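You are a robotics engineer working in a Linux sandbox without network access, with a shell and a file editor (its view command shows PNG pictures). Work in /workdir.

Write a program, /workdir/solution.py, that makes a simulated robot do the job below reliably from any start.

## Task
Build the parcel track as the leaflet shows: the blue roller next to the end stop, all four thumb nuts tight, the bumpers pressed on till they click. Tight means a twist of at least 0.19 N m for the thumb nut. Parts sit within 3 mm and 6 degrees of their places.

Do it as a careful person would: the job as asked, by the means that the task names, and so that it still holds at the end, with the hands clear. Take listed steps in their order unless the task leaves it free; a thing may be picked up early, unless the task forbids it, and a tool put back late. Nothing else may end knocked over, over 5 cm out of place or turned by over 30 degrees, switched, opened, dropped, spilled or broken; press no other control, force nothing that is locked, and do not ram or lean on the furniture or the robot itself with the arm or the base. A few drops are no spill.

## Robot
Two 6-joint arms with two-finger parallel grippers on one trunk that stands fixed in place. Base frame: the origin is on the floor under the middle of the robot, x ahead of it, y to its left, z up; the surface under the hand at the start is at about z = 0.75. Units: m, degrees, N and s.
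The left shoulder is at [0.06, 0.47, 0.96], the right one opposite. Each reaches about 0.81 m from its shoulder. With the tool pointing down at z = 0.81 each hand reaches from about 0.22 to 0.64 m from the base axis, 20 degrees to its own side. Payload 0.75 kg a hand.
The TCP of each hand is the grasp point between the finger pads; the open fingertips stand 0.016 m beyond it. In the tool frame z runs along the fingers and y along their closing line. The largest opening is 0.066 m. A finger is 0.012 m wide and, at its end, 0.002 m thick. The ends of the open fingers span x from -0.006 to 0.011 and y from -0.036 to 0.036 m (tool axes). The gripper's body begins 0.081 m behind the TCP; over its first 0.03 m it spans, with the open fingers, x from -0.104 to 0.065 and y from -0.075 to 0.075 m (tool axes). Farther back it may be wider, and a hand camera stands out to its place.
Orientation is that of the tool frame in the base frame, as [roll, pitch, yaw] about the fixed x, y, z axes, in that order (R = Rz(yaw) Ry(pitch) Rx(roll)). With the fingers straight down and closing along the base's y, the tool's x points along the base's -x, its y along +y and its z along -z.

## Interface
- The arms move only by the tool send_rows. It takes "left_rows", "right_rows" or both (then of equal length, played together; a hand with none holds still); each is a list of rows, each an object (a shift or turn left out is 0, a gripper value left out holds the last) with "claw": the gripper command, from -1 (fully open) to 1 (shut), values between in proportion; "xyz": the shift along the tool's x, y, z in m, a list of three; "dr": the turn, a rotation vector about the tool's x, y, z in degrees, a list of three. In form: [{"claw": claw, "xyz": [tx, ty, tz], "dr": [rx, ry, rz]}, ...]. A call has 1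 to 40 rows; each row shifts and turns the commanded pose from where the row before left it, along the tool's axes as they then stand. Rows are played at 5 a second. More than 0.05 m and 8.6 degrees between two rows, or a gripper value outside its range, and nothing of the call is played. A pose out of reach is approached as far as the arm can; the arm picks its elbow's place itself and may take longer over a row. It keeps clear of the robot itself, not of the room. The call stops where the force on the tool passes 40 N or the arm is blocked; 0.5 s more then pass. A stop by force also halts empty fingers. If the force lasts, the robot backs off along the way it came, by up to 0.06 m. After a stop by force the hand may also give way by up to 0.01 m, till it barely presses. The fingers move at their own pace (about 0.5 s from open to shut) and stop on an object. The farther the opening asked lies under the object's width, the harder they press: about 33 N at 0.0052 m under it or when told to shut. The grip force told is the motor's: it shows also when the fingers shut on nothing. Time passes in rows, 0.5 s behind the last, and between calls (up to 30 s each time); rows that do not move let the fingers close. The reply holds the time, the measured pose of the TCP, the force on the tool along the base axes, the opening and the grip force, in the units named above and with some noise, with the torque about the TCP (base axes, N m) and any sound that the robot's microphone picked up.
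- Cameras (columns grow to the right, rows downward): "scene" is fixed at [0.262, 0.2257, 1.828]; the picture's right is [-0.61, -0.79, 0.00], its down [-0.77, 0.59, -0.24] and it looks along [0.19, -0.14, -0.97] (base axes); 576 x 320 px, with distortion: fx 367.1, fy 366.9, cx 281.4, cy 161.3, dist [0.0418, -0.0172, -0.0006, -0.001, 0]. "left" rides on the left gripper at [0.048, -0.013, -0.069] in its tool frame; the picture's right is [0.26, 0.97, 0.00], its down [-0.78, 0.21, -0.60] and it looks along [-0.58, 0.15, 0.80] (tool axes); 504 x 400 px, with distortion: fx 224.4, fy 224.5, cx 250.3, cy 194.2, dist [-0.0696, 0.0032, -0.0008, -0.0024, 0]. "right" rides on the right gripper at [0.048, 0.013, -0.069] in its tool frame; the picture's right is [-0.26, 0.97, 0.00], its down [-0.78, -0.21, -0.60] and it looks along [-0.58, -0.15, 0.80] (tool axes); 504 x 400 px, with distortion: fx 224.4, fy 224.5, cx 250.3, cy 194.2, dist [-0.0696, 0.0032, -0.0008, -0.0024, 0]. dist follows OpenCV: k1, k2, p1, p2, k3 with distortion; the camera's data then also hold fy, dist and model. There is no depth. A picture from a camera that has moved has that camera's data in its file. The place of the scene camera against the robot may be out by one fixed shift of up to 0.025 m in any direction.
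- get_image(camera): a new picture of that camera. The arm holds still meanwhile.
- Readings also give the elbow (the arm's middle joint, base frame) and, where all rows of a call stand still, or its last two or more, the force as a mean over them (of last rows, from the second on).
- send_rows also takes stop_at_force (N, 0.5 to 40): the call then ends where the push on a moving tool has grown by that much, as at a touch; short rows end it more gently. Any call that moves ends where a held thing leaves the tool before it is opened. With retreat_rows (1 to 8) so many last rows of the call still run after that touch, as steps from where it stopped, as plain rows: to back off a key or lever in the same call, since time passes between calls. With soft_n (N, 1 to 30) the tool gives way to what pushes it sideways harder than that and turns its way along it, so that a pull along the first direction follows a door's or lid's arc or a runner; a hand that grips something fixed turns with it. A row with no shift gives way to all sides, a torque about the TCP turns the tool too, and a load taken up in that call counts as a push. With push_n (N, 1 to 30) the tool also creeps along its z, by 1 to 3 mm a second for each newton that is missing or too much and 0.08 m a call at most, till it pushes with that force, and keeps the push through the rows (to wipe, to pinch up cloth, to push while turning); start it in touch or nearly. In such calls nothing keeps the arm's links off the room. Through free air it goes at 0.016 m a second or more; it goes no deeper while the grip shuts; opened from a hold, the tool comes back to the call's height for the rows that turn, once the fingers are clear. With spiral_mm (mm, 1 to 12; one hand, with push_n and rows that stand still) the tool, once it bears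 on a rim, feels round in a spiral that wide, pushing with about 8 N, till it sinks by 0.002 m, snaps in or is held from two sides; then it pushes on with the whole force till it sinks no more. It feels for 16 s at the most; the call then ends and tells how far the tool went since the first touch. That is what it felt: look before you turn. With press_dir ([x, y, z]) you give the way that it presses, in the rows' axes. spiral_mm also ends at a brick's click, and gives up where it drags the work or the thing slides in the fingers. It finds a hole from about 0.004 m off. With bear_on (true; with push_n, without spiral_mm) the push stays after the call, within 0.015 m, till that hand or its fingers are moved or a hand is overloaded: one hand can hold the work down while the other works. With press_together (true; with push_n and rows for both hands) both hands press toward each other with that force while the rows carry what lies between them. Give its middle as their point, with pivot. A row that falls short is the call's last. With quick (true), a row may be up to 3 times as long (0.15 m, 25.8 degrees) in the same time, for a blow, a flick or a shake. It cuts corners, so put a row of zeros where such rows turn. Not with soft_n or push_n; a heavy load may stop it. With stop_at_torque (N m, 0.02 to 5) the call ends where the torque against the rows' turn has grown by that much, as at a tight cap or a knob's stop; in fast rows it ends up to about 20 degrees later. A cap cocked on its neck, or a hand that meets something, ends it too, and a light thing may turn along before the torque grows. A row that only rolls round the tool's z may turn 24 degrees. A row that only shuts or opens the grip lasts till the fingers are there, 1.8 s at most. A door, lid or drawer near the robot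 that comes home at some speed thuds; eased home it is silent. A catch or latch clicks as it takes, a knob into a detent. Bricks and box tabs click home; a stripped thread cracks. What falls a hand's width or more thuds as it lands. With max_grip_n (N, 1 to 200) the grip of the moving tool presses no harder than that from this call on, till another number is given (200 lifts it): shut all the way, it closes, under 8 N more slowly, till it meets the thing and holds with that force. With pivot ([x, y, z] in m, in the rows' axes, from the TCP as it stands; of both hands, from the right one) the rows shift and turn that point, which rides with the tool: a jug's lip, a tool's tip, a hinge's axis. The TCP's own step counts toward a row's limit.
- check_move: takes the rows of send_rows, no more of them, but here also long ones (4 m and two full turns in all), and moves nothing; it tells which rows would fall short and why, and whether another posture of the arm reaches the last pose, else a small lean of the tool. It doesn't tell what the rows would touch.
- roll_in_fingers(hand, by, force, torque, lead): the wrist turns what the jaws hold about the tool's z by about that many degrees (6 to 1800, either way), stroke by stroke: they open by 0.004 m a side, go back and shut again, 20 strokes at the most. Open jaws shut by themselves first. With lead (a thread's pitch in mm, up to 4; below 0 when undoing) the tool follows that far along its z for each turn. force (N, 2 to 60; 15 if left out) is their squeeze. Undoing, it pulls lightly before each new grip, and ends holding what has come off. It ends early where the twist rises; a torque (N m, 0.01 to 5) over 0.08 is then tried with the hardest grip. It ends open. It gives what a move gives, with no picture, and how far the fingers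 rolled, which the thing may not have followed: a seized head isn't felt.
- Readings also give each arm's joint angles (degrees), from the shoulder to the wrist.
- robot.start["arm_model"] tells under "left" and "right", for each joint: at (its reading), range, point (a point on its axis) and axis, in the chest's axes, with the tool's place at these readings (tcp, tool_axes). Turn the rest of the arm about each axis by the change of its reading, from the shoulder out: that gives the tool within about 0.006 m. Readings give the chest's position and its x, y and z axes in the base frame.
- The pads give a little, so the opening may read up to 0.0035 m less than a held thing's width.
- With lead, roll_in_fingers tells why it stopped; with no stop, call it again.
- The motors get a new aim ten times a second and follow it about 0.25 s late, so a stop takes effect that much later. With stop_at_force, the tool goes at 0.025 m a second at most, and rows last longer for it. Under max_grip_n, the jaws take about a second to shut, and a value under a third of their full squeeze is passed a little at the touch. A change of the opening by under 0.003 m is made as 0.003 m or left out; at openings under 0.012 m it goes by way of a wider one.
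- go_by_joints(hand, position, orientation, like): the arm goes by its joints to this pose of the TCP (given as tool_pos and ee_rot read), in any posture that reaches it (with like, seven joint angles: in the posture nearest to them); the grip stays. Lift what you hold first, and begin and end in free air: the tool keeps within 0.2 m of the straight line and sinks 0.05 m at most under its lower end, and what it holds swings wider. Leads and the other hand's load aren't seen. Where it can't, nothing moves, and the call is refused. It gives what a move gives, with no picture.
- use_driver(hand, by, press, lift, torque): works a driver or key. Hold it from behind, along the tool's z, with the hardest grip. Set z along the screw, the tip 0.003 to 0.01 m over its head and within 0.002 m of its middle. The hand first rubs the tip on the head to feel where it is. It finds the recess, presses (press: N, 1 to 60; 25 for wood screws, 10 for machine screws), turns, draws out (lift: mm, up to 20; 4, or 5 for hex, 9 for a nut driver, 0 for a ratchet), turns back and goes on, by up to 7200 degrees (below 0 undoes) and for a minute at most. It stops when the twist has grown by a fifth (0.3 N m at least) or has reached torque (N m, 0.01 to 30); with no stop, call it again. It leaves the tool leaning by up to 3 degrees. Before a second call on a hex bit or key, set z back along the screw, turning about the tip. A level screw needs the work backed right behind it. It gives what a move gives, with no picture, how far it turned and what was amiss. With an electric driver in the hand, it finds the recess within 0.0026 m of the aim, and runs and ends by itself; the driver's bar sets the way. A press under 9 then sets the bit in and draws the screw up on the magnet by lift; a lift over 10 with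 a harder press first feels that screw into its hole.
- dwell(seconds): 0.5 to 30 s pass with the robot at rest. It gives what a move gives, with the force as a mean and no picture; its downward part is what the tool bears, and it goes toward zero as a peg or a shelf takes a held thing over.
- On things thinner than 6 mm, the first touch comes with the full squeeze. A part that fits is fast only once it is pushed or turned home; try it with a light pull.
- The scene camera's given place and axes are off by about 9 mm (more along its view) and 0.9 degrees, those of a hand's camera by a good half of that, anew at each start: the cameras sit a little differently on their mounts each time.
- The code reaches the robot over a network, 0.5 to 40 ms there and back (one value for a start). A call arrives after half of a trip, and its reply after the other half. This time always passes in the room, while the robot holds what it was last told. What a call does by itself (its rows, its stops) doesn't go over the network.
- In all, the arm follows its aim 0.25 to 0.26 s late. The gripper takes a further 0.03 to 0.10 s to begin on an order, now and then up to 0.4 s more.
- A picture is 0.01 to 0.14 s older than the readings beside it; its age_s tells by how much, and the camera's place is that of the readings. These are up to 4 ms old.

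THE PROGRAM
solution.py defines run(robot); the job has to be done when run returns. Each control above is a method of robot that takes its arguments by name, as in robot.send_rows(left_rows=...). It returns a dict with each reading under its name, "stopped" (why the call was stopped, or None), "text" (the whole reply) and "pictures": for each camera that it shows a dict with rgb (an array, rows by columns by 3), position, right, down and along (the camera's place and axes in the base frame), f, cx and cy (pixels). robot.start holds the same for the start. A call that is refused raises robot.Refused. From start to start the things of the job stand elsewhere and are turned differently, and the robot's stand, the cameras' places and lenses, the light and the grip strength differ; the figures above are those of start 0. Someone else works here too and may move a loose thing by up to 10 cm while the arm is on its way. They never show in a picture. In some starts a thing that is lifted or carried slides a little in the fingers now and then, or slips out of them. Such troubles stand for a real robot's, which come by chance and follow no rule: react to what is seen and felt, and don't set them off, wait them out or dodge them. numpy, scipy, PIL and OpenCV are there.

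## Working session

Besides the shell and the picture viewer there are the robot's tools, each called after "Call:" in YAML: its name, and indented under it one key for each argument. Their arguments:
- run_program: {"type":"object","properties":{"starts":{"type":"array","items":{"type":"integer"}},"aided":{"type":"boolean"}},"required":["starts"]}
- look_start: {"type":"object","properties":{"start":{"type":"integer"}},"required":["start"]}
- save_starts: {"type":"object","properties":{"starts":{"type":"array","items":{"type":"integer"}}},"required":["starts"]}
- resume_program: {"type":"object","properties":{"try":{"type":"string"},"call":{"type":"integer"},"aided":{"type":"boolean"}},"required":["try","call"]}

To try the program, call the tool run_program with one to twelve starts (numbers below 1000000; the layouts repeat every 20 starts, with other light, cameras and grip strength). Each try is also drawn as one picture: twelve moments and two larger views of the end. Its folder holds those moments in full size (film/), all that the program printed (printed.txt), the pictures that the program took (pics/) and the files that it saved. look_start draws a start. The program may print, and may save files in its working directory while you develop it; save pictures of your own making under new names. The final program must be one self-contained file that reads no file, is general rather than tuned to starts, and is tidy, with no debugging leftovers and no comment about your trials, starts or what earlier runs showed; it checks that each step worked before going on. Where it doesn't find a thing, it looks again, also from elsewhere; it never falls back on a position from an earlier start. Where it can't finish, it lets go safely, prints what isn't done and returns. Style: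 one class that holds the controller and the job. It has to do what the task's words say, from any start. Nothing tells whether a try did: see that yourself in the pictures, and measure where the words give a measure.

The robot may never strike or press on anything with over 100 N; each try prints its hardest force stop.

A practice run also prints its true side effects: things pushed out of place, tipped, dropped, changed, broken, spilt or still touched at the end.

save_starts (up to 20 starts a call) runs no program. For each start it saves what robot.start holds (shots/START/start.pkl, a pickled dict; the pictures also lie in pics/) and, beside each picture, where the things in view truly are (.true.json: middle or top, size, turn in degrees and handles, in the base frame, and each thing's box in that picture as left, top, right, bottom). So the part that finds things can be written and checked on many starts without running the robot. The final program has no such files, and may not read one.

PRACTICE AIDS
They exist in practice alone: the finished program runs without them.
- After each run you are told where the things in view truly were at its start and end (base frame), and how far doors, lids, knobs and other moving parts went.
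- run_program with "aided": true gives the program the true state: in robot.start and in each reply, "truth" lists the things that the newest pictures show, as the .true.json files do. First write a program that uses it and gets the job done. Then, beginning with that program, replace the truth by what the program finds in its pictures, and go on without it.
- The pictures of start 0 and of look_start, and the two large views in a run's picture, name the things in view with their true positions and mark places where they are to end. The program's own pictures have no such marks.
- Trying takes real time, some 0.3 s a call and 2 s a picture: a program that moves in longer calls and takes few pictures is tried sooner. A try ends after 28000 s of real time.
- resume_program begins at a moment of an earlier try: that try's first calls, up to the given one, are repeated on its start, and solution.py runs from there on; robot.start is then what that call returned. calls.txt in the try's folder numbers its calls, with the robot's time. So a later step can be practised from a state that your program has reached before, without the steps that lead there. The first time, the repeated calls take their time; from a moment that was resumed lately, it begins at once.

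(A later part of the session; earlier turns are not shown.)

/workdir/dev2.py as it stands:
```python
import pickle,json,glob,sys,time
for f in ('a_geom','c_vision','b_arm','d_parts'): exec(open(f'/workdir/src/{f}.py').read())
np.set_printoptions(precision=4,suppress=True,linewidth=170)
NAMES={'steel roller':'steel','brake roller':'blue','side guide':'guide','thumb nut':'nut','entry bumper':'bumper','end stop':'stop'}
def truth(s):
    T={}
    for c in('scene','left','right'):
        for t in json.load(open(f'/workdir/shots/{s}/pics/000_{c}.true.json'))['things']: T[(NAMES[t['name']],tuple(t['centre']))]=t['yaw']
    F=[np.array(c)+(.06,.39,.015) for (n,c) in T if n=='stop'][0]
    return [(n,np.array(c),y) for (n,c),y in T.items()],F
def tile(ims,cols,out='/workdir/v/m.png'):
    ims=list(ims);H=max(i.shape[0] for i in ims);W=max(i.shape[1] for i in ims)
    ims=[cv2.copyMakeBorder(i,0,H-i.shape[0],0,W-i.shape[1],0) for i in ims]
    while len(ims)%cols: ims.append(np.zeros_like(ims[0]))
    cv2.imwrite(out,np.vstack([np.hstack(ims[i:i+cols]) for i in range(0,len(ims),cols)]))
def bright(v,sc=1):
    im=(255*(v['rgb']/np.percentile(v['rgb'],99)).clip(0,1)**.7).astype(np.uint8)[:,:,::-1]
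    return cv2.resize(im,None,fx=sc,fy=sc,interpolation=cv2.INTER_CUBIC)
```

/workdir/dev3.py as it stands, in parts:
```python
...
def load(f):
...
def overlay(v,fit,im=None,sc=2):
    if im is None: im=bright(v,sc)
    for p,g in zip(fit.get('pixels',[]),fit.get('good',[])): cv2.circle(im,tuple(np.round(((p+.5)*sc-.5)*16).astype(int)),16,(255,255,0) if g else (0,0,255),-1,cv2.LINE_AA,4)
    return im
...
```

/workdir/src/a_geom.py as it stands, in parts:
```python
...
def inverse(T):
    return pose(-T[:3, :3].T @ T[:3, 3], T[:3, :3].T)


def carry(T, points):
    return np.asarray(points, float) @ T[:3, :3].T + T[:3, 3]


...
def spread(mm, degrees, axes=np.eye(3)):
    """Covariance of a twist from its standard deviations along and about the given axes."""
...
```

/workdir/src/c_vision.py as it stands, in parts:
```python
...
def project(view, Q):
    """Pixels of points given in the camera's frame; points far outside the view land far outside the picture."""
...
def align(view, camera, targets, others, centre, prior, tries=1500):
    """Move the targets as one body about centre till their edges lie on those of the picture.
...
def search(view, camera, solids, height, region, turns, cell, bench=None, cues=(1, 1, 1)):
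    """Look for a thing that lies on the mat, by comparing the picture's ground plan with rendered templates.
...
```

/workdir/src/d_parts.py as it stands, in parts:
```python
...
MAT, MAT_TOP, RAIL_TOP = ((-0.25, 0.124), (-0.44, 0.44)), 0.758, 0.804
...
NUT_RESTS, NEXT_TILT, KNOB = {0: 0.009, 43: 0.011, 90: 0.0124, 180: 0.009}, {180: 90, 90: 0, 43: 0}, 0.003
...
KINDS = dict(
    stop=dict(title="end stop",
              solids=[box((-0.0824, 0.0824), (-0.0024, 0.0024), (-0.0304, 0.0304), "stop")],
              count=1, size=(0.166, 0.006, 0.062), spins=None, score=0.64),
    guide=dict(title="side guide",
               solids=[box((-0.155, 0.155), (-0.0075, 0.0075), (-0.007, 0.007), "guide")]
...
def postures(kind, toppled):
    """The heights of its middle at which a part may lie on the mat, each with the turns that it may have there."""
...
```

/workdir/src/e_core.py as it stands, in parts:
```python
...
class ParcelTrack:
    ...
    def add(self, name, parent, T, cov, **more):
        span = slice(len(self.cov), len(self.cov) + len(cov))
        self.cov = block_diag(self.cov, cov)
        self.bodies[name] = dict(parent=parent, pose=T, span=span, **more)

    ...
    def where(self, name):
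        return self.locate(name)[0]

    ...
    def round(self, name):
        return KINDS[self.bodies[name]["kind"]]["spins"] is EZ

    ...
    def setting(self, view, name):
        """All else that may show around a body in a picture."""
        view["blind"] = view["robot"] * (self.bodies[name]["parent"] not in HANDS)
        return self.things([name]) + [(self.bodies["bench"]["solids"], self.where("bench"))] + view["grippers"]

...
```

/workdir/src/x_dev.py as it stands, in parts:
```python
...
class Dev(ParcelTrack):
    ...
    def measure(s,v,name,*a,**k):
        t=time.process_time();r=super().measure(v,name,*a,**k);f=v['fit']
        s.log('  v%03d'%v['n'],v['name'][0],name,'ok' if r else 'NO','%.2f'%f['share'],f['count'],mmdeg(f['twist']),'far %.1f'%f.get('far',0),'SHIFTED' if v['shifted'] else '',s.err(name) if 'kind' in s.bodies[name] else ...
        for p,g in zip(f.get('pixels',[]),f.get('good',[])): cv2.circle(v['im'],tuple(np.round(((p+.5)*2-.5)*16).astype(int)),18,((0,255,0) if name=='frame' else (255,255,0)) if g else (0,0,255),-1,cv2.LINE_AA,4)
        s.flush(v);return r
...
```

```bash
cd /workdir && cat src/g_nuts.py src/g_zflow.py src/x_dev.py e12.py e16.py
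```

```text
    # ------------------------------------------------------------ nuts and bumpers

    def take(self, hand, name, G):
        """Pick up a small part with grasp G. Where it lies badly for that, move it to a better spot first."""
        kind = self.bodies[name]["kind"]
        cost, U = self.stance(hand, kind, self.lying(name), G, self.relief([name]))
        if cost > 5:
            plans = {mover: self.plan(mover, name, [self.lying(name)]) for mover in HANDS}
            mover = min(HANDS, key=lambda h: plans[h][0])
            if plans[mover][1] is None:
                raise RuntimeError(f"neither hand can get at {name}")
            self.park(other(mover))
            self.pick(mover, name, *plans[mover][1:])
            self.set_down(mover, name, (hand, G))
            cost, U = self.stance(hand, kind, self.lying(name), G, self.relief([name]))
        if U is None:
            raise RuntimeError(f"the {hand} hand cannot get at {name}")
        self.park(other(hand))
        self.pick(hand, name, G, U)

    def inspect(self, name):
        """Look at a nut on the mat from close by, and take it to lie in the way that explains the picture best."""
        at, solids, best = self.where(name)[:3, 3], KINDS["nut"]["solids"], (0.95, None)
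        hand, region = HANDS[int(at[1] < 0)], np.add.outer(at[:2], (-0.02, 0.02))
        self.park(other(hand))
        self.face(hand, at, 0.15, dip=0.8)
        view = self.picture(hand)
        self.measure(view, "frame")
        camera, others = self.where(view["name"]), self.setting(view, name)
        for height, turns in postures("nut", toppled=True):
            for score, T in search(view, camera, solids, MAT_TOP + height, region, turns, 0.0025, self.where("bench"))[:1]:
                fit = align(view, camera, [(solids, T)], others, T[:3, 3], spread((3, 3, 1), (0.5, 0.5, 8)))
                best = max(best, (score + fit["share"] / 3, motion(fit["twist"] * (1, 1, 0, 0, 0, 1), T[:3, 3]) @ T),
                           key=cheapest)
        if best[1] is not None:
            self.put(name, None, best[1], (2, 2, 0.3), (0.3, 0.3, 4))

    def tipping(self, hand, name, tilt, goal):
        """The best way for a hand to bring a nut from one tilt to another, such that it can go on from there:
        the effort, the hand, the grasp and the nut's first and last pose."""
        relief, here, opening = self.relief([name]), self.where(name), self.room("nut")
        places, best = [], (np.inf, hand, None, None, None)
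        for spot, yaw in itertools.product([here] + self.free_spots(name, relief)[::3], range(0, 360, 15)):
            V = pose((*spot[:2, 3], MAT_TOP + NUT_RESTS[goal]), turn(EZ, yaw) @ turn(EY, goal))
            onward = tipping_grasps(goal, NEXT_TILT[goal], [10], [0.002]) if goal else []
            places.append((min((self.effort(hand, V @ G, relief, opening) for _, G in onward), default=0), V))
        for cost, G in tipping_grasps(tilt, goal):
            more, U = self.stance(hand, "nut", here, G, relief)
            for later, V in places:
                total = cost + more + later
                if total < best[0] and total + self.effort(hand, V @ G) < best[0]:
                    best = min(best, (total + self.effort(hand, V @ G, relief, opening), hand, G, U, V), key=cheapest)
        return best

    def stand_up(self, name):
        """See that a nut stands on its collar. A toppled one is righted by a quarter turn at a time, and is moved
        first where it lies badly for that."""
        for _ in range(6):
            self.inspect(name)
            tilt = min(NUT_RESTS, key=lambda angle: abs(np.cos(np.radians(angle)) - self.axis(name)[2]))
            if not tilt:
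                return
            ways = [min((self.tipping(hand, name, tilt, goal) for hand in HANDS), key=cheapest)
                    for goal in (NEXT_TILT[tilt], tilt)]
            _, hand, G, U, V = ways[int(ways[0][0] > ways[1][0] + 8)]
            if G is None:
                break
            self.park(other(hand))
            self.pick(hand, name, G, U)
            self.set_down(hand, name, spots=[V])
        raise RuntimeError(f"{name} cannot be stood up")

    def arc(self, hand, centre, G, relief):
        """The best clockwise stroke that grasp G can make about an upright axis: its cost, its first and last
        heading, and those of its easiest stretch."""
        headings, best = np.arange(0, -720, -2.5), (np.inf, 0, 0)
        costs = [min(1e6, self.effort(hand, pose(centre, turn(EZ, a)) @ G, relief, self.room("nut")))
                 for a in headings[:144]]
        sums = np.cumsum(np.r_[0, costs, costs])

        def means(steps):
            return (sums[steps + 1:] - sums[:-steps - 1]) / (steps + 1)

        for steps in range(5, 61):
            first = means(steps)[:144].argmin()
            if means(steps)[first] < 1e3:
                best = min(best, (60 / steps + means(steps)[first] / 4, first, steps))
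        cost, first, steps = best
        fewer = min(steps, 18)
        easy = first + means(fewer)[first:first + steps - fewer + 1].argmin()
        return cost, headings[[first, first + steps]], headings[[easy, easy + fewer]]

    def spanner(self, name, seat):
        """The hand and the grasp that turn a nut on its stud best."""
        centre, relief = carry(self.where("frame"), seat[:3, 3]), self.relief([name])
        cost, hand, G = min(((cost / 3 + self.arc(hand, centre, G, relief)[0], hand, G)
                             for hand in HANDS for cost, G in self.grasps("nut")), key=cheapest)
        if not np.isfinite(cost):
            raise RuntimeError(f"neither hand can turn {name} on its stud")
        return hand, G

    def heading(self, hand, G, near):
        """The heading, as near to a given one as whole turns allow, that the hand gives a nut held with grasp G."""
        R = self.where(hand)[:3, :3] @ G[:3, :3].T
        return near + (np.degrees(np.arctan2(R[1, 0], R[0, 0])) - near + 180) % 360 - 180

    def swing(self, hand, centre, G, last, free=True, opening=None):
        """Take the tool round an upright axis to a heading, once the fingers have an opening.
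        Tells how far it went clockwise."""
        first = self.heading(hand, G, last)
        path = [self.reach(hand, pose(centre, turn(EZ, heading)) @ G, 0.006)
                for heading in np.linspace(first, last, int(abs(last - first) / 7.9) + 2)[1:]]
        if opening is None:
            self.drive(hand, path, free)
        else:
            self.drive(hand, path, free, claw_for(opening), pause=2)
        return first - self.heading(hand, G, last)

    def twist(self, hand):
        """The clockwise twist about the upright that the hand exerts, joint friction included."""
        return self.last[hand + "_torque"][2]

    def start_nut(self, hand, name, seat):
        """Set a held nut on its stud and turn it till a light pull shows that the thread has taken."""
        body = self.bodies[name]
        centre = carry(self.where("frame"), seat[:3, 3])
        cost, _, (first, last) = self.arc(hand, centre + THREAD * EZ, inverse(body["pose"]), self.relief())
        if not np.isfinite(cost):
            raise RuntimeError(f"{name} sits badly in the fingers")
        over = self.line_up(hand, name, seat, NUT_ENTRY, pose(centre, turn(EZ, first)))
        for attempt in range(12):
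            G = inverse(body["pose"])
            axis = (over(THREAD, beside(attempt)) @ body["pose"])[:3, 3]
            self.settle(hand, over(NUT_ENTRY + 0.004, beside(attempt)))
            self.glide(hand, over(THREAD - 0.003, beside(attempt)), 0.003, free=False)
            body.update(turned=self.swing(hand, axis - 0.003 * EZ, G, last, free=False), running=None)
            if not self.comes_up(hand) and self.holds(hand, name):
                self.relax(hand)
                self.jaws(hand, self.room("nut"))
                self.held[hand] = None
                return self.put(name, "frame", self.where("frame") @ raised(seat, THREAD), (0.3, 0.3, 0.5), 0.3)
            self.glide(hand, raised(self.where(hand), 0.007), 0.004)
            self.swing(hand, axis + (NUT_ENTRY + 0.005 - THREAD) * EZ, G, first)
            self.watch(hand, name, touched=True)
        raise RuntimeError(f"{name} does not take on its stud")

    def screw(self, hand, name, seat, G):
        """Turn a started nut down stroke by stroke, till the twist has grown well beyond what is asked for.

        The last strokes are made in short steps, whose twists are held against that of the freely running nut.
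        Where the strokes drag the frame, the hand leans a little the other way."""
        body, beyond, origin = self.bodies[name], 0, self.where(name)[:3, 3]
        _, wide, easy = self.arc(hand, carry(self.where("frame"), seat[:3, 3]), G, self.relief([name]))
        for _ in range(250):
            left = 360 * THREAD / PITCH - body["turned"]
            self.put(name, "frame", self.where("frame") @ raised(seat, max(0, PITCH * left / 360)), (0.3, 0.3, 0.6), 0.3)
            if beyond > 0.12 or left < -900:
                break
            probing = left < (70 if body["running"] is not None else 600)
            first, last = easy if probing else wide
            self.swing(hand, self.where(name)[:3, 3], G, first, opening=self.room("nut"))
            self.jostle()
            self.look(hand, name, wary=False)
            centre, twists = self.where(name)[:3, 3], []
            self.settle(hand, pose(centre, turn(EZ, first)) @ G, 0.0015, 2)
            centre = centre + np.clip(0.5 * (origin - centre), -0.002, 0.002) * (1, 1, 0)
            steps = max(3, int(np.ceil((first - last) / 7.5)))
            for heading in np.linspace(first, last, steps + 1)[1:] if probing else [max(last, first - left + 55)]:
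                body["turned"] += self.swing(hand, centre, G, heading, free=False, opening=None if twists else 0)
                if not self.holds(hand, name):
                    raise RuntimeError(f"{name} is not between the fingers")
                twists.append(self.twist(hand))
                if probing and body["running"] is not None:
                    beyond += max(0, twists[-1] - body["running"] - TIGHT)
                if beyond > 0.12:
                    break
            if probing and body["running"] is None:
                body["running"] = np.percentile(twists, 75)
        self.jaws(hand, self.room("nut"))
        self.glide(hand, raised(self.where(hand), 0.03), 0.006)
        if beyond <= 0.12:
            raise RuntimeError(f"{name} does not get tight")

    def fit_nut(self, name, seat):
        hand, G = self.spanner(name, seat)
        if self.bodies[name]["parent"] == "frame":
            heading = self.arc(hand, carry(self.where("frame"), seat[:3, 3]), G, self.relief([name]))[2][0]
            self.seize(hand, name, G, pose(self.where(name)[:3, 3], turn(EZ, heading)))
        else:
            self.stand_up(name)
            self.take(hand, name, G)
            self.start_nut(hand, name, seat)
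        self.screw(hand, name, seat, G)
        self.confirm(hand, name, seat)

    def clicked(self):
        return "snap" in self.heard or "click" in self.heard

    def push_home(self, hand, name, seat):
        """Bear on a bumper's top with the shut fingertips, harder and harder, till it clicks."""
        if not self.look(hand, name) or np.linalg.norm(self.ends_over(name, seat).mean(0)[:2]) > 0.005:
            self.bodies[name]["lost"] = True
            raise RuntimeError(f"{name} is not on its peg")
        R = self.where(hand)[:3, :3]
        tip = min(FINGERTIP @ R.T, key=lambda corner: corner[2])
        home = pose(carry(self.where("frame") @ seat, (0, 0, KINDS["bumper"]["size"][2] / 2)) - tip, R)
        self.glide(hand, raised(home, 0.02), claw=1)
        self.settle(hand, raised(home, 0.018))
        self.glide(hand, home, 0.004, free=False)
        for newtons in (10, 16, 21, 25, 28, 31, 33, 33):
            if not self.clicked() and self.where(hand)[2, 3] > home[2, 3] - 0.005:
                self.press(hand, newtons)
        self.relax(hand)
        self.glide(hand, raised(home, 0.028), 0.006, free=False)
        self.jaws(hand, 0.066)
        if not self.clicked():
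            raise RuntimeError(f"{name} does not click")

    def fit_bumper(self, name, seat):
        """Slip a bumper over its peg, and press it on from above, since it would slide in the fingers."""
        plans = {hand: self.plan(hand, name, [self.where("frame") @ seat]) for hand in HANDS}
        hand = min(HANDS, key=lambda h: plans[h][0])
        _, G, U = plans[hand]
        if G is None:
            raise RuntimeError(f"neither hand can bring {name} to its peg")
        if self.bodies[name]["parent"] == "frame":
            self.travel(hand, U @ raised(G, 0.04), claw=-1)
        else:
            self.take(hand, name, G)
            self.heard = ""
            self.thread(hand, name, seat, PEG_TOP, [PEG_TOP - 0.0035])
            for newtons in (8, 12):
                self.press(hand, newtons)
            self.release(hand, name, "frame", self.where("frame") @ raised(seat, 0.003))
        if not self.clicked():
            self.push_home(hand, name, seat)
        self.confirm(hand, name, seat)

    # ------------------------------------------------------------ the job

    def fit_long(self, name, seat):
        """Put a roller, the end stop or a guide into its seat; a guide slides down its studs by itself."""
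        kind = self.bodies[name]["kind"]
        entry = dict(stop=STOP_DEPTH, guide=STUD_TOP).get(kind, ROLLER_ENTRY)
        drop = 0 if kind != "guide" else 0.014 if seat[0, 3] > 0 else 0.004
        hand = self.fetch(name, self.where("frame") @ raised(seat, drop))
        heights = [entry - drop - 0.004, 0.0035]
        self.thread(hand, name, raised(seat, drop), entry - drop, heights[heights[0] < 0.006:])
        self.release(hand, name, "frame", self.where("frame") @ seat)
        self.confirm(hand, name, seat)
        self.park(other(hand))

    def steps(self):
        """The kinds of parts with their seats, in the leaflet's order."""
        slots = [pose((0, y, -0.008)) for y in SLOT_Y]
        roller = self.choose("steel", 0)
        near = sum(self.plan("left", roller, [self.where("frame") @ slot])[0] < 3.5 for slot in slots[:6])
        return ([("steel", slot) for slot in slots[:near][::-1] + slots[near:6]]
                + [("blue", slots[6]), ("stop", pose((0, STOP_Y, 0.031 - STOP_DEPTH)))]
                + [("guide", pose((x, 0, 0.007), turn(EZ, 90))) for x in (RAIL_X, -RAIL_X)]
                + [("nut", pose((x, y, 0.023))) for y in (-STUD_Y, STUD_Y) for x in (RAIL_X, -RAIL_X)]
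                + [("bumper", pose((x, PEG_Y, 0.011))) for x in (RAIL_X, -RAIL_X)])

    def loose(self, *kinds):
        return [name for name in self.parts(*kinds) if not self.bodies[name]["fitted"]]

    def choose(self, kind, attempt):
        """The part to fit next; one that was left unfinished on the frame comes first."""
        for dip in (0.92, 0.75, 0.98):
            if not self.loose(kind):
                self.survey()
                self.seek(kind, dip=dip)
        middle = carry(self.where("frame"), (RAIL_X if kind == "guide" else -0.15, 0, 0))
        names = sorted(self.loose(kind), key=lambda name: np.linalg.norm(self.where(name)[:3, 3] - middle))
        if not names:
            raise RuntimeError(f"no {KINDS[kind]['title']} is to be found")
        return next((name for name in names if self.bodies[name]["parent"]), names[attempt % len(names)])

    def fit(self, kind, seat, attempt):
        """One try at filling a seat."""
        for hand in HANDS:
            self.bias[hand][:] = 0
            if self.adrift[hand]:
                self.park(hand)
        dict(nut=self.fit_nut, bumper=self.fit_bumper).get(kind, self.fit_long)(self.choose(kind, attempt), seat)
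        self.jostle()

    def accomplish(self, kind, seat):
        for attempt in range(7):
            try:
                if attempt:
                    self.let_go()
                    self.survey()
                return self.fit(kind, seat, attempt)
            except (RuntimeError, self.robot.Refused) as trouble:
                reason = str(trouble)
        raise RuntimeError(reason)

    def let_go(self):
        """Put down what the hands hold, or leave it where it sticks, and take them out of the way."""
        for hand in sorted(HANDS, key=lambda h: self.held[h] is not None):
            name, low = self.held[hand], self.where(hand)[2, 3] < RAIL_TOP + 0.08
            self.relax(hand)
            if not name or not self.holds(hand, name):
                if name:
                    self.held[hand], self.bodies[name]["lost"] = None, True
                self.jaws(hand, self.opening[hand] + 0.01)
            elif low and self.round(name) and not self.comes_up(hand):
                self.release(hand, name, "frame", pose(self.where(name)[:3, 3]))
                low = False
            if low:
                self.glide(hand, raised(self.where(hand), 0.035), 0.006)
            if self.held[hand]:
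                self.set_down(hand, name)
            self.park(hand)

    def build(self):
        try:
            self.prepare()
            for kind, seat in self.steps():
                self.accomplish(kind, seat)
        except (RuntimeError, self.robot.Refused) as trouble:
            print(f"Stopped: {trouble}.")
        try:
            self.let_go()
        except (RuntimeError, self.robot.Refused) as trouble:
            print(f"The hands are not clear: {trouble}.")
        for kind, shape in KINDS.items():
            missing = shape["count"] - len(self.parts(kind)) + len(self.loose(kind))
            if missing:
                print(f"Not fitted: {missing} x {shape['title']}.")
import pickle,time
np.set_printoptions(precision=4,suppress=True,linewidth=170)
NAMES={'steel roller':'steel','brake roller':'blue','side guide':'guide','thumb nut':'nut','entry bumper':'bumper','end stop':'stop'}
STD='clock,tool_pos,ee_rot,contact_force,torque,opening,gripper_force,joint angles,elbow,chest position,chest axes,truth,mean force,right joints allow a turn about the tool\'s z of,left joints allow a turn about the tool\'s z of,'.split(',')
def mmdeg(d): return '[%s|%s]'%(' '.join('%.1f'%(x*1e3) for x in d[:3]),' '.join('%.1f'%np.degrees(x) for x in d[3:]))
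class Dev(ParcelTrack):
    def __init__(s,robot,state=None):
        s.n=0;s.truth=[];s.moves=[];s.sends=[];s.logf=open('log.txt','w');s.calls=0
        class R:
            start=robot.start;Refused=robot.Refused
            def __getattr__(_,k):
                def f(**kw):
                    r=getattr(robot,k)(**kw);s.calls+=1;s.truth=r.get('truth',s.truth)
                    if k=='get_image': s.raw=r['pictures'][kw['camera']]
                    else:
                        ex=[l for l in r['text'].split('\n') if l.split(':')[0].replace('left_','').replace('right_','') not in STD]
                        if ex or r['stopped']: s.log('  TEXT',k,ex,r['stopped'])
                    return r
                return f
        if state: s.adrift=dict.fromkeys(HANDS,False);s.frame_seen=False;s.__dict__.update(state);s.robot=R();s.moves=[];s.sends=[]
        else: super().__init__(R())
    def checkpoint(s,tag):
        d={k:v for k,v in s.__dict__.items() if k not in('robot','logf','moves','sends','raw')};d['last']={k:v for k,v in s.last.items() if k!='pictures'}
        pickle.dump(d,open('ck_%s.pkl'%tag,'wb'));s.log('CHECKPOINT',tag)
    def believe(s,hand,aim):
        if hand in s.aim: s.log('  BELIEVE',hand,np.round(np.degrees(aim-s.aim[hand]),1))
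        super().believe(hand,aim)
    def log(s,*a): print('%d %.0f'%(s.calls,s.last['clock']),*a,file=s.logf,flush=True)
    def picture(s,eye):
        v=super().picture(eye);s.n+=1;v['n']=s.n
        im=(255*(v['rgb']/np.percentile(v['rgb'],99)).clip(0,1)**.7).astype(np.uint8)[:,:,::-1]
        v['im']=cv2.resize(im,None,fx=2,fy=2,interpolation=cv2.INTER_CUBIC);s.flush(v)
        pickle.dump(dict(raw=s.raw,eye=eye,truth=s.truth,state={k:getattr(s,k) for k in('q','opening','held','mount','aim')},cov=s.cov.astype(np.float32),bodies={k:{a:b for a,b in d.items() if a!='solids'} for k,d in s.bodies.items()}),open('v%03d.pkl'%s.n,'wb'))
        return v
    def flush(s,v): cv2.imwrite('v%03d.jpg'%v['n'],v['im'] if v['name'][0]=='s' else v['im'][::-1,::-1])
    def err(s,name):
        k=s.bodies[name].get('kind');p=s.where(name)[:3,3]
        c=[np.array(t['centre']) for t in s.truth if NAMES.get(t['name'])==k]
        return np.round((p-min(c,key=lambda c:np.linalg.norm(c-p)))*1e3,1) if c else ''
    def tru(s,name):
        k=s.bodies[name].get('kind');p=s.where(name)[:3,3];c=[t for t in s.truth if NAMES.get(t['name'])==k]
        return {a:b for a,b in min(c,key=lambda t:np.linalg.norm(np.array(t['centre'])-p)).items() if a not in('box','name','size')} if c else None
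    def measure(s,v,name,*a,**k):
        t=time.process_time();r=super().measure(v,name,*a,**k);f=v['fit']
        s.log('  v%03d'%v['n'],v['name'][0],name,'ok' if r else 'NO','%.2f'%f['share'],f['count'],mmdeg(f['twist']),'far %.1f'%f.get('far',0),'SHIFTED' if v['shifted'] else '',s.err(name) if 'kind' in s.bodies[name] else '','%.1fs'%(time.process_time()-t))
        for p,g in zip(f.get('pixels',[]),f.get('good',[])): cv2.circle(v['im'],tuple(np.round(((p+.5)*2-.5)*16).astype(int)),18,((0,255,0) if name=='frame' else (255,255,0)) if g else (0,0,255),-1,cv2.LINE_AA,4)
        s.flush(v);return r
    def drive(s,hand,path,free=True,claw=None,pause=0):
        q0=s.q[hand];way=s.lead(hand,path)[1];super().drive(hand,path,free,claw,pause)
        s.moves.append((hand,q0,path[-1],s.aim[hand],s.q[hand],way,len(path),free,s.held[hand],s.last[hand+'_contact_force']))
        s.log('    drive',hand[0],len(path),mmdeg(difference(s.where(hand),s.tool_at(hand,path[-1]))),np.round(np.degrees(s.q[hand]-path[-1]),2),way.astype(int),'F',s.last[hand+'_contact_force'])
    def send(s,hand,aims,claws=None,free=True):
        q0=s.q[hand];a0=s.aim[hand];super().send(hand,aims,claws,free)
        s.sends.append(dict(hand=hand,q0=q0,a0=a0,aims=aims,q=s.q[hand],F=s.last[hand+'_contact_force'],T=s.last[hand+'_torque'],t=s.last['clock'],call=s.calls,held=s.held[hand],op=s.opening[hand]))
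    def fit(s,kind,seat,attempt):
        if not attempt: s.k=getattr(s,'k',0)+1
        s.log('STEP',s.k,kind,seat[:3,3],attempt)
        try: super().fit(kind,seat,attempt)
        except RuntimeError as e:
            import traceback;s.log('FAIL',s.k,kind,e,[f.name for f in traceback.extract_tb(e.__traceback__) if f.name not in('f','fit')]);s.fails=getattr(s,'fails',0)+1
            if s.fails>7: raise SystemError('too many')
            raise
        s.checkpoint('%02d'%s.k)
    def let_go(s):
        try: super().let_go()
        except RuntimeError as e:
            import traceback;s.log('FAIL','let_go',e,[f.name for f in traceback.extract_tb(e.__traceback__) if f.name not in('f','fit')]);raise
    def twist(s,hand):
        r=super().twist(hand);n=[n for n in s.parts('nut') if 'turned' in s.bodies[n] and np.linalg.norm(s.where(n)[:3,3]-s.where(hand)[:3,3])<.04]
        s.log('    tw %.2f'%r,'turned %.0f'%s.bodies[n[0]]['turned'] if n else '',s.last[hand+'_torque'],s.last[hand+'_contact_force'],s.opening[hand]);return r
    def look(s,eye,name,wary=True):
        r=super().look(eye,name,wary)
        if 'turned' in s.bodies[name] and s.bodies[name]['parent']=='frame': s.log('    NUT',s.tru(name),'%.0f'%s.bodies[name]['turned'],'at',np.round(s.where(name)[:3,3],4))
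        return r
    def dump(s):
        pickle.dump(s.sends,open('sends.pkl','wb'))
        pickle.dump(s.moves,open('moves.pkl','wb'))
        for h in HANDS: s.log(h,'offset',np.round(np.degrees(s.bodies[h]['offset']),2),'base',mmdeg(difference(s.where(h+' base'),shoulder(h))),'mount',mmdeg(difference(s.bodies[h+' camera']['pose'],s.mount[h])))
        if 'frame' in s.bodies: s.log('frame',mmdeg(difference(s.where('frame'),np.eye(4))))
def traced(n):
    def f(s,*a,**k):
        s.log('>',n,*[x for x in a if isinstance(x,(str,float,int))]);r=getattr(ParcelTrack,n)(s,*a,**k)
        if n=='plan' and r[1] is not None: s.log('  plan %.1f'%r[0],'grasp',np.round(r[1][:3,3]*1e3),'tool z',np.round((r[2]@r[1])[:3,2],2),'q',np.round(np.degrees(s.solve(a[0],r[2]@r[1]))))
        if n in('jaws','press','relax'): s.log('    op',s.opening[a[0]],s.last[a[0]+'_gripper_force'],'F',s.last[a[0]+'_contact_force'],s.last[a[0]+'_torque'],'at',np.round(s.where(a[0])[:3,3],4))
        if n in('height_over','misfit'): s.log('    '+n+' %.1f'%(r*1e3))
        if n=='face': s.log('    face',a[0],*(('dist %.0f'%(1e3*np.linalg.norm(carry(r,s.mount[a[0]][:3,3])-a[1])),np.round(r[:3,:3]@LINE_OF_SIGHT,2),np.round(np.degrees(s.q[a[0]]))) if r is not None else ('NONE',)))
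        if n=='sits': s.log('    sits',r,np.round(1e3*(np.abs(carry(inverse(a[1])@inverse(s.where('frame'))@s.where(a[0]),s.ends(a[0])))-np.abs(s.ends(a[0]))).ravel(),1))
        if n=='spanner': s.log('  spanner',r[0],'lean %.1f'%np.degrees(np.arccos(-r[1][2,2])),r[1][:3,3],*s.arc(r[0],carry(s.where('frame'),a[1][:3,3]),r[1],s.relief([a[0]])))
        if n in('inspect','set_down'): m=a[n=='set_down'];s.log('    AXIS',np.round(s.axis(m),2),s.err(m),s.tru(m))
        if n.startswith('fit_'): s.log('DONE',a[0],s.tru(a[0]))
        return r
    setattr(Dev,n,f)
for n in 'fetch grip find_fingers find_frame learn_arm spot plan pick insert thread line_up release jaws press relax park height_over travel hand_over fit_long fit_nut fit_bumper screw start_nut take spanner sits confirm face survey seek push_home seize comes_up set_down inspect stand_up'.split():
    if hasattr(ParcelTrack,n): traced(n)
def run(robot):
    import base64,zlib
    s=Dev(robot,pickle.loads(zlib.decompress(base64.b64decode(STATE))) if 'STATE' in globals() else None)
    try: experiment(s)
    except Exception:
        import traceback;print(traceback.format_exc().splitlines()[-1]);s.log(traceback.format_exc())
    s.dump()
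def experiment(s):
    if not hasattr(s,'todo'): s.prepare();s.todo=s.steps();s.checkpoint('00')
    for kind,seat in s.todo[getattr(s,'k',0):]: s.accomplish(kind,seat)
    for h in HANDS: s.park(h)
    s.picture('scene');print('all done')
def experiment(s):
    s.prepare();s.todo=s.steps();s.checkpoint('00');print({k:len(s.parts(k)) for k in KINDS},[np.round(s.err(n)[:2]).tolist() for n in s.parts('stop','nut')])
    for name,seq in zip(s.parts('nut'),((0,43),(0,90),(0,90,180))):
        for a,b in zip(seq,seq[1:]):
            s.inspect(name)
            _,hand,G,U,V=s.tipping('right',name,a,b)
            s.pick(hand,name,G,U);s.set_down(hand,name,spots=[V])
    s.checkpoint('01');s.survey();s.seek('nut')
    print([(n,np.round(s.axis(n),1).tolist(),s.tru(n)) for n in s.parts('nut')])
    for name in s.parts('nut'):
        try: s.stand_up(name)
        except RuntimeError as e: s.log('FAIL',e);print(e);s.let_go()
    s.survey();print([t['tilt'] for t in s.truth if t['name']=='thumb nut'])
```

```bash
cd /workdir && cat dev3.py fake.py; cat runs/031_start122/printed.txt; grep -n -E "> inspect|AXIS|> stand_up|CHECK|FAIL|Error" runs/031_start122/log.txt | cut -c1-260
```

```text
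# rebuild the controller state of a dumped picture, offline
import pickle,json,glob,sys,time,os
src=''.join(open(f'/workdir/src/{f}.py').read() for f in ('a_geom','c_vision','b_arm','d_parts','e_core','f_job'))
for f in sorted(glob.glob('/workdir/src/g_*.py')): src+=open(f).read()
exec(src)
from dev2 import tile,bright,NAMES
np.set_printoptions(precision=4,suppress=True,linewidth=170)
def mmdeg(d): return '[%s|%s]'%(' '.join('%.1f'%(x*1e3) for x in d[:3]),' '.join('%.1f'%np.degrees(x) for x in d[3:]))
def load(f):
    d=pickle.load(open(f,'rb'));s=ParcelTrack.__new__(ParcelTrack)
    s.__dict__.update(d['state']);s.cov=d['cov'].astype(float);s.bodies=d['bodies'];s.truth=d['truth'];s.frame_seen=0
    if 'bench' not in s.bodies: s.add('bench',None,s.where('frame'),np.zeros((6,6)))
    s.bodies['bench']['solids']=bench_solids()
    for k,b in s.bodies.items():
        if k=='frame': b['solids']=frame_solids()
        elif 'kind' in b: b['solids']=KINDS[b['kind']]['solids']
    class R:
        def get_image(_,camera): return dict(pictures={camera:d['raw']})
    s.robot=R();v=s.picture(d['eye']);return s,v
def overlay(v,fit,im=None,sc=2):
    if im is None: im=bright(v,sc)
    for p,g in zip(fit.get('pixels',[]),fit.get('good',[])): cv2.circle(im,tuple(np.round(((p+.5)*sc-.5)*16).astype(int)),16,(255,255,0) if g else (0,0,255),-1,cv2.LINE_AA,4)
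    return im
def plot(x,ys,title='',W=380,H=230,vl=(),yr=None,cols=((0,0,255),(0,150,0),(255,0,0),(0,0,0),(200,0,200),(0,160,200))):
    im=np.full((H,W,3),255,np.uint8);ys=np.atleast_2d(ys);lo,hi=yr or (np.nanmin(ys),np.nanmax(ys));x=np.asarray(x)
    X=lambda a:(np.asarray(a)-x.min())/np.ptp(x)*(W-1);Y=lambda a:H-5-(a-lo)/(hi-lo+1e-12)*(H-25)
    for a in vl: cv2.line(im,(int(X(a)),0),(int(X(a)),H),(190,190,190))
    for y,c in zip(ys,cols): cv2.polylines(im,[np.round(np.c_[X(x),Y(y)]*16).astype(np.int32)],False,c,1,cv2.LINE_AA,4)
    cv2.putText(im,'%s  y %.3g..%.3g'%(title,lo,hi),(3,13),0,.42,(0,0,0));cv2.rectangle(im,(0,0),(W-1,H-1),(0,0,0));return im
# offline smoke test: kinematic robot, start pictures
import pickle,os,sys
exec(open('/workdir/solution.py').read())
from dev2 import truth
class Fake:
    Refused=KeyboardInterrupt
    def __init__(s,n):
        s.start=pickle.load(open(f'/workdir/shots/{n}/start.pkl','rb'));s.d=dict(s.start);s.T={h:ParcelTrack.reading(s.start,h) for h in HANDS};s.t=0
    def rep(s):
        for h in HANDS:
            a=joints_for(inverse(shoulder(h))@s.T[h]);q=a+friction_band(a).mean(0);T=shoulder(h)@chain(q)[0]
            s.d[h+'_tool_pos']=T[:3,3];s.d[h+'_ee_rot']=Rotation.from_matrix(T[:3,:3]).as_euler('xyz',degrees=True);s.d[h+'_joint angles']=np.insert(np.degrees(q)*SENSE[h],2,0)
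        s.d['clock']=s.t;return dict(s.d)
    def go_by_joints(s,hand,position,orientation,like): s.T[hand]=pose(position,Rotation.from_euler('xyz',orientation,degrees=True).as_matrix());return s.rep()
    def send_rows(s,**k):
        for h in HANDS:
            for r in k.get(h+'_rows',[]):
                assert np.linalg.norm(r['xyz'])<.05 and np.linalg.norm(r['dr'])<8.6
                s.T[h]=s.T[h]@pose(r['xyz'],Rotation.from_rotvec(r['dr'],degrees=True).as_matrix());s.d[h+'_opening']=.033*(1-r['claw']);s.t+=.2
        s.t+=.5;return s.rep()
    def get_image(s,camera): return s.start
def setup(n,F=None):
    os.makedirs('/tmp/fk',exist_ok=True);os.chdir('/tmp/fk');s=Dev(Fake(n));th,F0=truth(n);F=F0 if F is None else np.r_[F,RAIL_TOP]
    for h in HANDS: s.jump(h,s.solve(h,s.home(h)))
    s.put('frame',None,pose(F),1,.1);s.bodies['bench']['pose']=pose(F)
    for k,c,y in th: s.enter(k,pose(c+F-F0,turn(EZ,y+(0 if k=='guide' else 90))))
    return s
def stub(s):
    s.look=lambda *a,**k:setattr(s,'frame_seen',True) or 1;s.holds=lambda *a:True;s.prepare=lambda:None;s.height_over=lambda *a:0;s.picture=lambda e:None;s.checkpoint=lambda t:0
    g=s.glide
    def glide(h,T,*a,**k):
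        if abs(T[2,3]-s.where(h)[2,3]-.005)>1e-9: g(h,T,*a,**k)
    s.glide=glide
    def press(*a): s.heard+='click'
    s.press=press;s.confirm=lambda h,n,seat:s.bodies[n].update(fitted=True)
    s.twist=lambda h:.4*any(s.bodies[n].get('turned',0)>2170 and np.linalg.norm(s.where(n)[:3,3]-s.where(h)[:3,3])<.04 for n in s.parts('nut'))
if __name__=='__main__':
  for n in sys.argv[1:]:
    s=setup(int(n));stub(s);s.logf=open('/tmp/fk/log%s.txt'%n,'w');s.survey=s.let_go=lambda *a:1/0
    t=time.time()
    try: s.todo=s.steps();experiment(s)
    except Exception as e:
        import traceback;print(traceback.format_exc()[-900:] if not isinstance(e,ZeroDivisionError) else 'failed step %d'%s.k)
    print(n,'cpu %.0f'%(time.time()-t),'sim %.0f'%s.last['clock'],s.calls,flush=True)
{'stop': 1, 'guide': 2, 'blue': 1, 'steel': 6, 'bumper': 2, 'nut': 4} [[-4.0, -3.0], [-4.0, -2.0], [-4.0, -2.0], [-4.0, -1.0], [-5.0, -2.0]]
[('nut 1', [0.0, 0.0, 1.0], {'centre': [0.489, -0.384, 0.767], 'yaw': -19.0, 'tilt': 0, 'foot_top_z': [0.758, 0.776]}), ('nut 2', [-0.0, -0.0, 1.0], {'centre': [0.387, -0.243, 0.767], 'yaw': -124.0, 'tilt': 0, 'foot_top_z': [0.758, 0.776]}), ('nut 3', [-0.0, 0.0, 1.0], {'centre': [0.454, -0.24, 0.771], 'yaw': -126.0, 'tilt': 88, 'foot_top_z': [0.755, 0.787]}), ('nut 4', [-0.0, 0.0, -1.0], {'centre': [0.456, -0.28, 0.767], 'yaw': -14.0, 'tilt': 180, 'foot_top_z': [0.758, 0.776]})]
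[0, 88, 0, 0]
81:36 72 CHECKPOINT 00
82:36 72 > inspect nut 1
89:38 84     AXIS [0. 0. 1.] [-3.9 -1.6  0. ] {'centre': [0.58, -0.3, 0.767], 'yaw': -90.0, 'tilt': 0, 'foot_top_z': [0.758, 0.776]}
116:51 106     AXIS [0.59 0.34 0.73] [-1.1 -0.5  1.3] {'centre': [0.387, -0.243, 0.767], 'yaw': -124.0, 'tilt': 0, 'foot_top_z': [0.758, 0.776]}
117:51 106 > inspect nut 2
124:53 112     AXIS [0. 0. 1.] [-1.7 -0.   0. ] {'centre': [0.58, -0.362, 0.767], 'yaw': -90.0, 'tilt': 0, 'foot_top_z': [0.758, 0.776]}
154:70 147     AXIS [ 0.7  -0.71  0.  ] [-0.8  0.9 -0.4] {'centre': [0.454, -0.24, 0.771], 'yaw': -126.0, 'tilt': 88, 'foot_top_z': [0.755, 0.787]}
155:70 147 > inspect nut 3
162:72 154     AXIS [0. 0. 1.] [-1.   0.2  0. ] {'centre': [0.505, -0.3, 0.767], 'yaw': -90.0, 'tilt': 0, 'foot_top_z': [0.758, 0.776]}
192:88 184     AXIS [ 0.97 -0.26  0.  ] [-0.6  0.8 -0.5] {'centre': [0.413, -0.281, 0.771], 'yaw': 84.0, 'tilt': 88, 'foot_top_z': [0.754, 0.787]}
193:88 184 > inspect nut 3
200:90 191     AXIS [ 0.95 -0.31  0.  ] [-0.6  2.1 -0.6] {'centre': [0.413, -0.281, 0.771], 'yaw': 84.0, 'tilt': 88, 'foot_top_z': [0.754, 0.787]}
230:106 223     AXIS [-0.    0.01 -1.  ] [-2.2 -0.   0.1] {'centre': [0.456, -0.28, 0.767], 'yaw': -14.0, 'tilt': 180, 'foot_top_z': [0.758, 0.776]}
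231:106 223 CHECKPOINT 01
249:108 232 > stand_up nut 1
250:108 232 > inspect nut 1
257:110 246     AXIS [0. 0. 1.] [-2.4  0.2 -0. ] {'centre': [0.489, -0.384, 0.767], 'yaw': -19.0, 'tilt': 0, 'foot_top_z': [0.758, 0.776]}
258:110 246 > stand_up nut 2
259:110 246 > inspect nut 2
266:112 251     AXIS [0. 0. 1.] [-0.8  0.9  0. ] {'centre': [0.387, -0.243, 0.767], 'yaw': -124.0, 'tilt': 0, 'foot_top_z': [0.758, 0.776]}
267:112 251 > stand_up nut 3
268:112 251 > inspect nut 3
275:114 254     AXIS [-0.  0.  1.] [ 0.1 -0.9 -4. ] {'centre': [0.454, -0.24, 0.771], 'yaw': -126.0, 'tilt': 88, 'foot_top_z': [0.755, 0.787]}
276:114 254 > stand_up nut 4
277:114 254 > inspect nut 4
284:116 257     AXIS [ 0.  0. -1.] [-1.   1.4  0. ] {'centre': [0.456, -0.28, 0.767], 'yaw': -14.0, 'tilt': 180, 'foot_top_z': [0.758, 0.776]}
313:131 289     AXIS [-0.71  0.7  -0.  ] [-1.  -0.5 -0.3] {'centre': [0.479, -0.278, 0.771], 'yaw': 37.0, 'tilt': 88, 'foot_top_z': [0.754, 0.787]}
314:131 289 > inspect nut 4
321:133 295     AXIS [-0.69  0.72  0.  ] [-0.8  0.8 -0.6] {'centre': [0.479, -0.278, 0.771], 'yaw': 37.0, 'tilt': 88, 'foot_top_z': [0.754, 0.787]}
351:148 326     AXIS [ 0.   -0.01  1.  ] [-0.9 -1.6 -0.2] {'centre': [0.395, 0.165, 0.767], 'yaw': -74.0, 'tilt': 0, 'foot_top_z': [0.758, 0.776]}
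352:148 326 > inspect nut 4
361:151 341     AXIS [0. 0. 1.] [-0.   1.6  0. ] {'centre': [0.395, 0.165, 0.767], 'yaw': -74.0, 'tilt': 0, 'foot_top_z': [0.758, 0.776]}
```

```bash
cd /workdir && cat runs/031_start108/printed.txt; grep -n -E "> inspect|AXIS|> stand_up|CHECK|FAIL|Error" runs/031_start108/log.txt | cut -c1-260; tail -20 runs/031_start108/log.txt | cut -c1-200
```

```text
{'stop': 1, 'guide': 2, 'blue': 1, 'steel': 6, 'bumper': 2, 'nut': 4} [[-0.0, -5.0], [-1.0, -6.0], [2.0, -3.0], [-0.0, -3.0], [-2.0, -3.0]]
TypeError: 'NoneType' object is not subscriptable
130:47 112 CHECKPOINT 00
131:47 112 > inspect nut 1
138:49 118     AXIS [0. 0. 1.] [-0.1 -3.1  0. ] {'centre': [0.405, -0.3, 0.767], 'yaw': -90.0, 'tilt': 0, 'foot_top_z': [0.758, 0.776]}
169:66 151     AXIS [0.48 0.48 0.73] [ 0.4 -1.7 -0.3] {'centre': [0.293, -0.279, 0.769], 'yaw': -5.0, 'tilt': 38, 'foot_top_z': [0.751, 0.786]}
170:66 151 > inspect nut 2
177:68 155     AXIS [0. 0. 1.] [ 1.1 -3.6  0. ] {'centre': [0.405, -0.362, 0.767], 'yaw': -90.0, 'tilt': 0, 'foot_top_z': [0.758, 0.776]}
205:83 187     AXIS [-0.5   0.87 -0.  ] [-0.7 -2.4 -0. ] {'centre': [0.383, -0.278, 0.771], 'yaw': 39.0, 'tilt': 88, 'foot_top_z': [0.755, 0.787]}
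206:83 187 > inspect nut 3
213:86 197     AXIS [0. 0. 1.] [ 0.4 -3.8  0. ] {'centre': [0.48, -0.3, 0.767], 'yaw': -90.0, 'tilt': 0, 'foot_top_z': [0.758, 0.776]}
242:101 228     AXIS [-0.86 -0.5   0.  ] [-0.8 -3.3 -0.2] {'centre': [0.362, 0.166, 0.771], 'yaw': -68.0, 'tilt': 88, 'foot_top_z': [0.754, 0.787]}
243:101 228 > inspect nut 3
252:105 245     AXIS [-0.85 -0.53  0.  ] [ 0.5 -3.2 -0.6] {'centre': [0.362, 0.166, 0.771], 'yaw': -68.0, 'tilt': 88, 'foot_top_z': [0.754, 0.787]}
274:TypeError: 'NoneType' object is not subscriptable
  File "solution.py", line 2095, in experiment
    s.pick(hand,name,G,U);s.set_down(hand,name,spots=[V])
    ~~~~~~^^^^^^^^^^^^^^^
  File "solution.py", line 2069, in f
    s.log('>',n,*[x for x in a if isinstance(x,(str,float,int))]);r=getattr(ParcelTrack,n)(s,*a,**k)
                                                                    ~~~~~~~~~~~~~~~~~~~~~~^^^^^^^^^^
  File "solution.py", line 1403, in pick
    self.seize(hand, name, G, U)
    ~~~~~~~~~~^^^^^^^^^^^^^^^^^^
  File "solution.py", line 2069, in f
    s.log('>',n,*[x for x in a if isinstance(x,(str,float,int))]);r=getattr(ParcelTrack,n)(s,*a,**k)
                                                                    ~~~~~~~~~~~~~~~~~~~~~~^^^^^^^^^^
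  File "solution.py", line 1381, in seize
    body, poses, up = self.bodies[name], [], U[2, :3] if self.round(name) else EZ
                                             ~^^^^^^^
TypeError: 'NoneType' object is not subscriptable

105 245 left offset [ 0.24  0.35 -0.54 -0.47  1.19  1.55  0.03  0.08 -0.11 -0.    0.01 -0.05] base [1.4 -2.0 -0.3|0.1 -0.2 0.0] mount [-6.5 -0.3 5.7|-0.3 0.2 0.3]
105 245 right offset [ 0.37  0.84 -0.96 -2.25  1.47  2.98  0.    0.    0.   -0.    0.    0.  ] base [0.0 -1.4 0.7|-0.0 -0.1 0.0] mount [1.4 0.5 8.0|0.2 0.2 -0.1]
105 245 frame [510.9 -42.9 804.0|0.0 0.0 -0.0]
```

```bash
cd /workdir && sed -n 231,276p runs/031_start122/log.txt | cut -c1-170
```

```text
106 223 CHECKPOINT 01
106 223 > survey
106 223 > park left
106 223 > park right
106 223 > travel right
107 232     drive r 36 [0.9 0.2 1.2|0.2 -0.2 -0.0] [-0.09 -0.01 -0.25  0.27  0.18 -0.15] [-1 -1  1 -1 -1  1] F [5.6, -1.8, 0.5]
108 232   v033 s frame ok 0.71 493 [-0.8 -0.1 1.6|-0.1 0.4 -0.1] far 1.6   0.5s
108 232 > spot
108 232   v033 s stop 1 ok 0.83 59 [-0.0 -0.5 -0.0|0.1 0.0 -0.3] far 0.3  [-1.7 -0.8  0. ] 0.0s
108 232   v033 s guide 1 ok 1.00 139 [1.4 -1.1 -0.4|-0.0 -0.2 -0.3] far 0.5  [-0.   1.3  0. ] 0.1s
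108 232   v033 s guide 2 ok 0.99 132 [0.1 1.6 -0.2|-0.0 -0.1 -0.3] far 0.4  [-0.3  1.3 -0. ] 0.1s
108 232   v033 s blue 1 ok 0.78 77 [-0.9 -0.7 0.1|-0.0 0.0 -0.1] far 0.2  [ 0.4  1.5 -0. ] 0.1s
108 232   v033 s bumper 1 ok 1.00 28 [-0.6 -0.7 -0.0|-0.0 0.0 -0.0] far 0.2  [-1.9 -1.  -0. ] 0.1s
108 232   v033 s bumper 2 ok 1.00 28 [-0.4 -0.4 -0.0|-0.0 0.0 -0.0] far 0.1  [-1.8 -0.3 -0. ] 0.1s
108 232   v033 s nut 1 ok 0.87 27 [0.9 1.3 -0.1|0.0 -0.0 0.0] far 0.4  [-2.3  0.2 -0. ] 0.1s
108 232   v033 s nut 2 ok 0.86 30 [-0.0 0.3 0.0|0.0 -0.0 -0.0] far 0.1  [-1.2  0.6  0. ] 0.1s
108 232   v033 s nut 3 ok 0.60 21 [0.9 -0.9 -0.0|-0.0 -0.0 0.0] far 0.3  [ 0.2 -0.9 -4. ] 0.1s
108 232 > seek nut
108 232 > stand_up nut 1
108 232 > inspect nut 1
108 232 > park left
108 232 > face right 0.15
108 232 > travel right
109 246     drive r 24 [-0.4 0.2 0.4|-0.2 0.3 0.1] [ 0.12  0.   -0.18 -0.43  0.34  0.46] [ 1  1  1  1 -1 -1] F [0.8, -0.2, 3.1]
109 246     face right dist 150 [ 0.18  0.57 -0.8 ] [ -0.  23. 105.  26.  47. -85.]
110 246   v034 r frame ok 0.61 325 [-0.2 -0.3 1.1|0.1 0.0 0.1] far 1.1   0.5s
110 246     AXIS [0. 0. 1.] [-2.4  0.2 -0. ] {'centre': [0.489, -0.384, 0.767], 'yaw': -19.0, 'tilt': 0, 'foot_top_z': [0.758, 0.776]}
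110 246 > stand_up nut 2
110 246 > inspect nut 2
110 246 > park left
110 246 > face right 0.15
110 246 > travel right
111 251     drive r 16 [-0.2 1.0 -0.5|0.0 0.1 -0.2] [ 0.14  0.12 -0.06  0.07 -0.06  0.24] [ 1  1  1  1 -1 -1] F [0.8, -0.4, 1.8]
111 251     face right dist 150 [ 0.06  0.59 -0.8 ] [ 23.  16. 119.  29.  38. -78.]
112 251   v035 r frame ok 0.69 248 [0.6 0.4 0.6|-0.1 -0.2 0.0] far 0.8   0.3s
112 251     AXIS [0. 0. 1.] [-0.8  0.9  0. ] {'centre': [0.387, -0.243, 0.767], 'yaw': -124.0, 'tilt': 0, 'foot_top_z': [0.758, 0.776]}
112 251 > stand_up nut 3
112 251 > inspect nut 3
112 251 > park left
112 251 > face right 0.15
112 251 > travel right
113 254     drive r 6 [0.4 -0.5 1.7|-0.1 0.1 -0.1] [-0.06 -0.14 -0.21 -0.27  0.42  0.34] [-1  1 -1 -1  1  1] F [-6.0, -2.6, 0.8]
113 254     face right dist 150 [ 0.18  0.57 -0.8 ] [ 20.  22. 107.  24.  39. -65.]
114 254   v036 r frame ok 0.66 361 [-0.3 -0.3 0.3|0.0 0.1 -0.1] far 0.9   0.4s
114 254     AXIS [-0.  0.  1.] [ 0.1 -0.9 -4. ] {'centre': [0.454, -0.24, 0.771], 'yaw': -126.0, 'tilt': 88, 'foot_top_z': [0.755, 0.787]}
114 254 > stand_up nut 4
```

```bash
cd /workdir && cat > t94.py <<'EOF'
from dev3 import *
def trial(f,name):
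    s,v=load(f);s.measure(v,'frame');at=s.where(name)[:3,3];solids=KINDS['nut']['solids'];region=np.add.outer(at[:2],(-.02,.02))
    camera,others=s.where(v['name']),s.setting(v,name);ims=[]
    for (h,turns),tilt in zip(postures('nut',True),NUT_RESTS):
        for score,T in search(v,camera,solids,MAT_TOP+h,region,turns,.0025,s.where('bench'))[:1]:
            fit=align(v,camera,[(solids,T)],others,T[:3,3],spread((3,3,1),(.5,.5,8)))
            print(tilt,'%.2f %.2f %d -> %.2f'%(score,fit['share'],fit['count'],score+fit['share']/3),np.round(T[:3,2],2))
            im=overlay(v,fit,sc=5);c=(project(v,carry(inverse(camera),at))*5).astype(int);ims.append(im[max(0,c[1]-150):c[1]+150,max(0,c[0]-150):c[0]+150])
    return ims
if __name__=='__main__':
    ims=trial('runs/031_start122/v036.pkl','nut 3')
    cv2.imwrite('v/m.png',np.hstack(ims))
EOF
OMP_NUM_THREADS=1 python3 t94.py
```

```text
0 0.81 0.29 27 -> 0.91 [0. 0. 1.]
43 0.85 0.28 24 -> 0.94 [ 0.48 -0.48  0.73]
90 0.85 0.36 30 -> 0.97 [-0.26 -0.97  0.  ]
180 0.63 0.23 24 -> 0.70 [ 0.  0. -1.]
```

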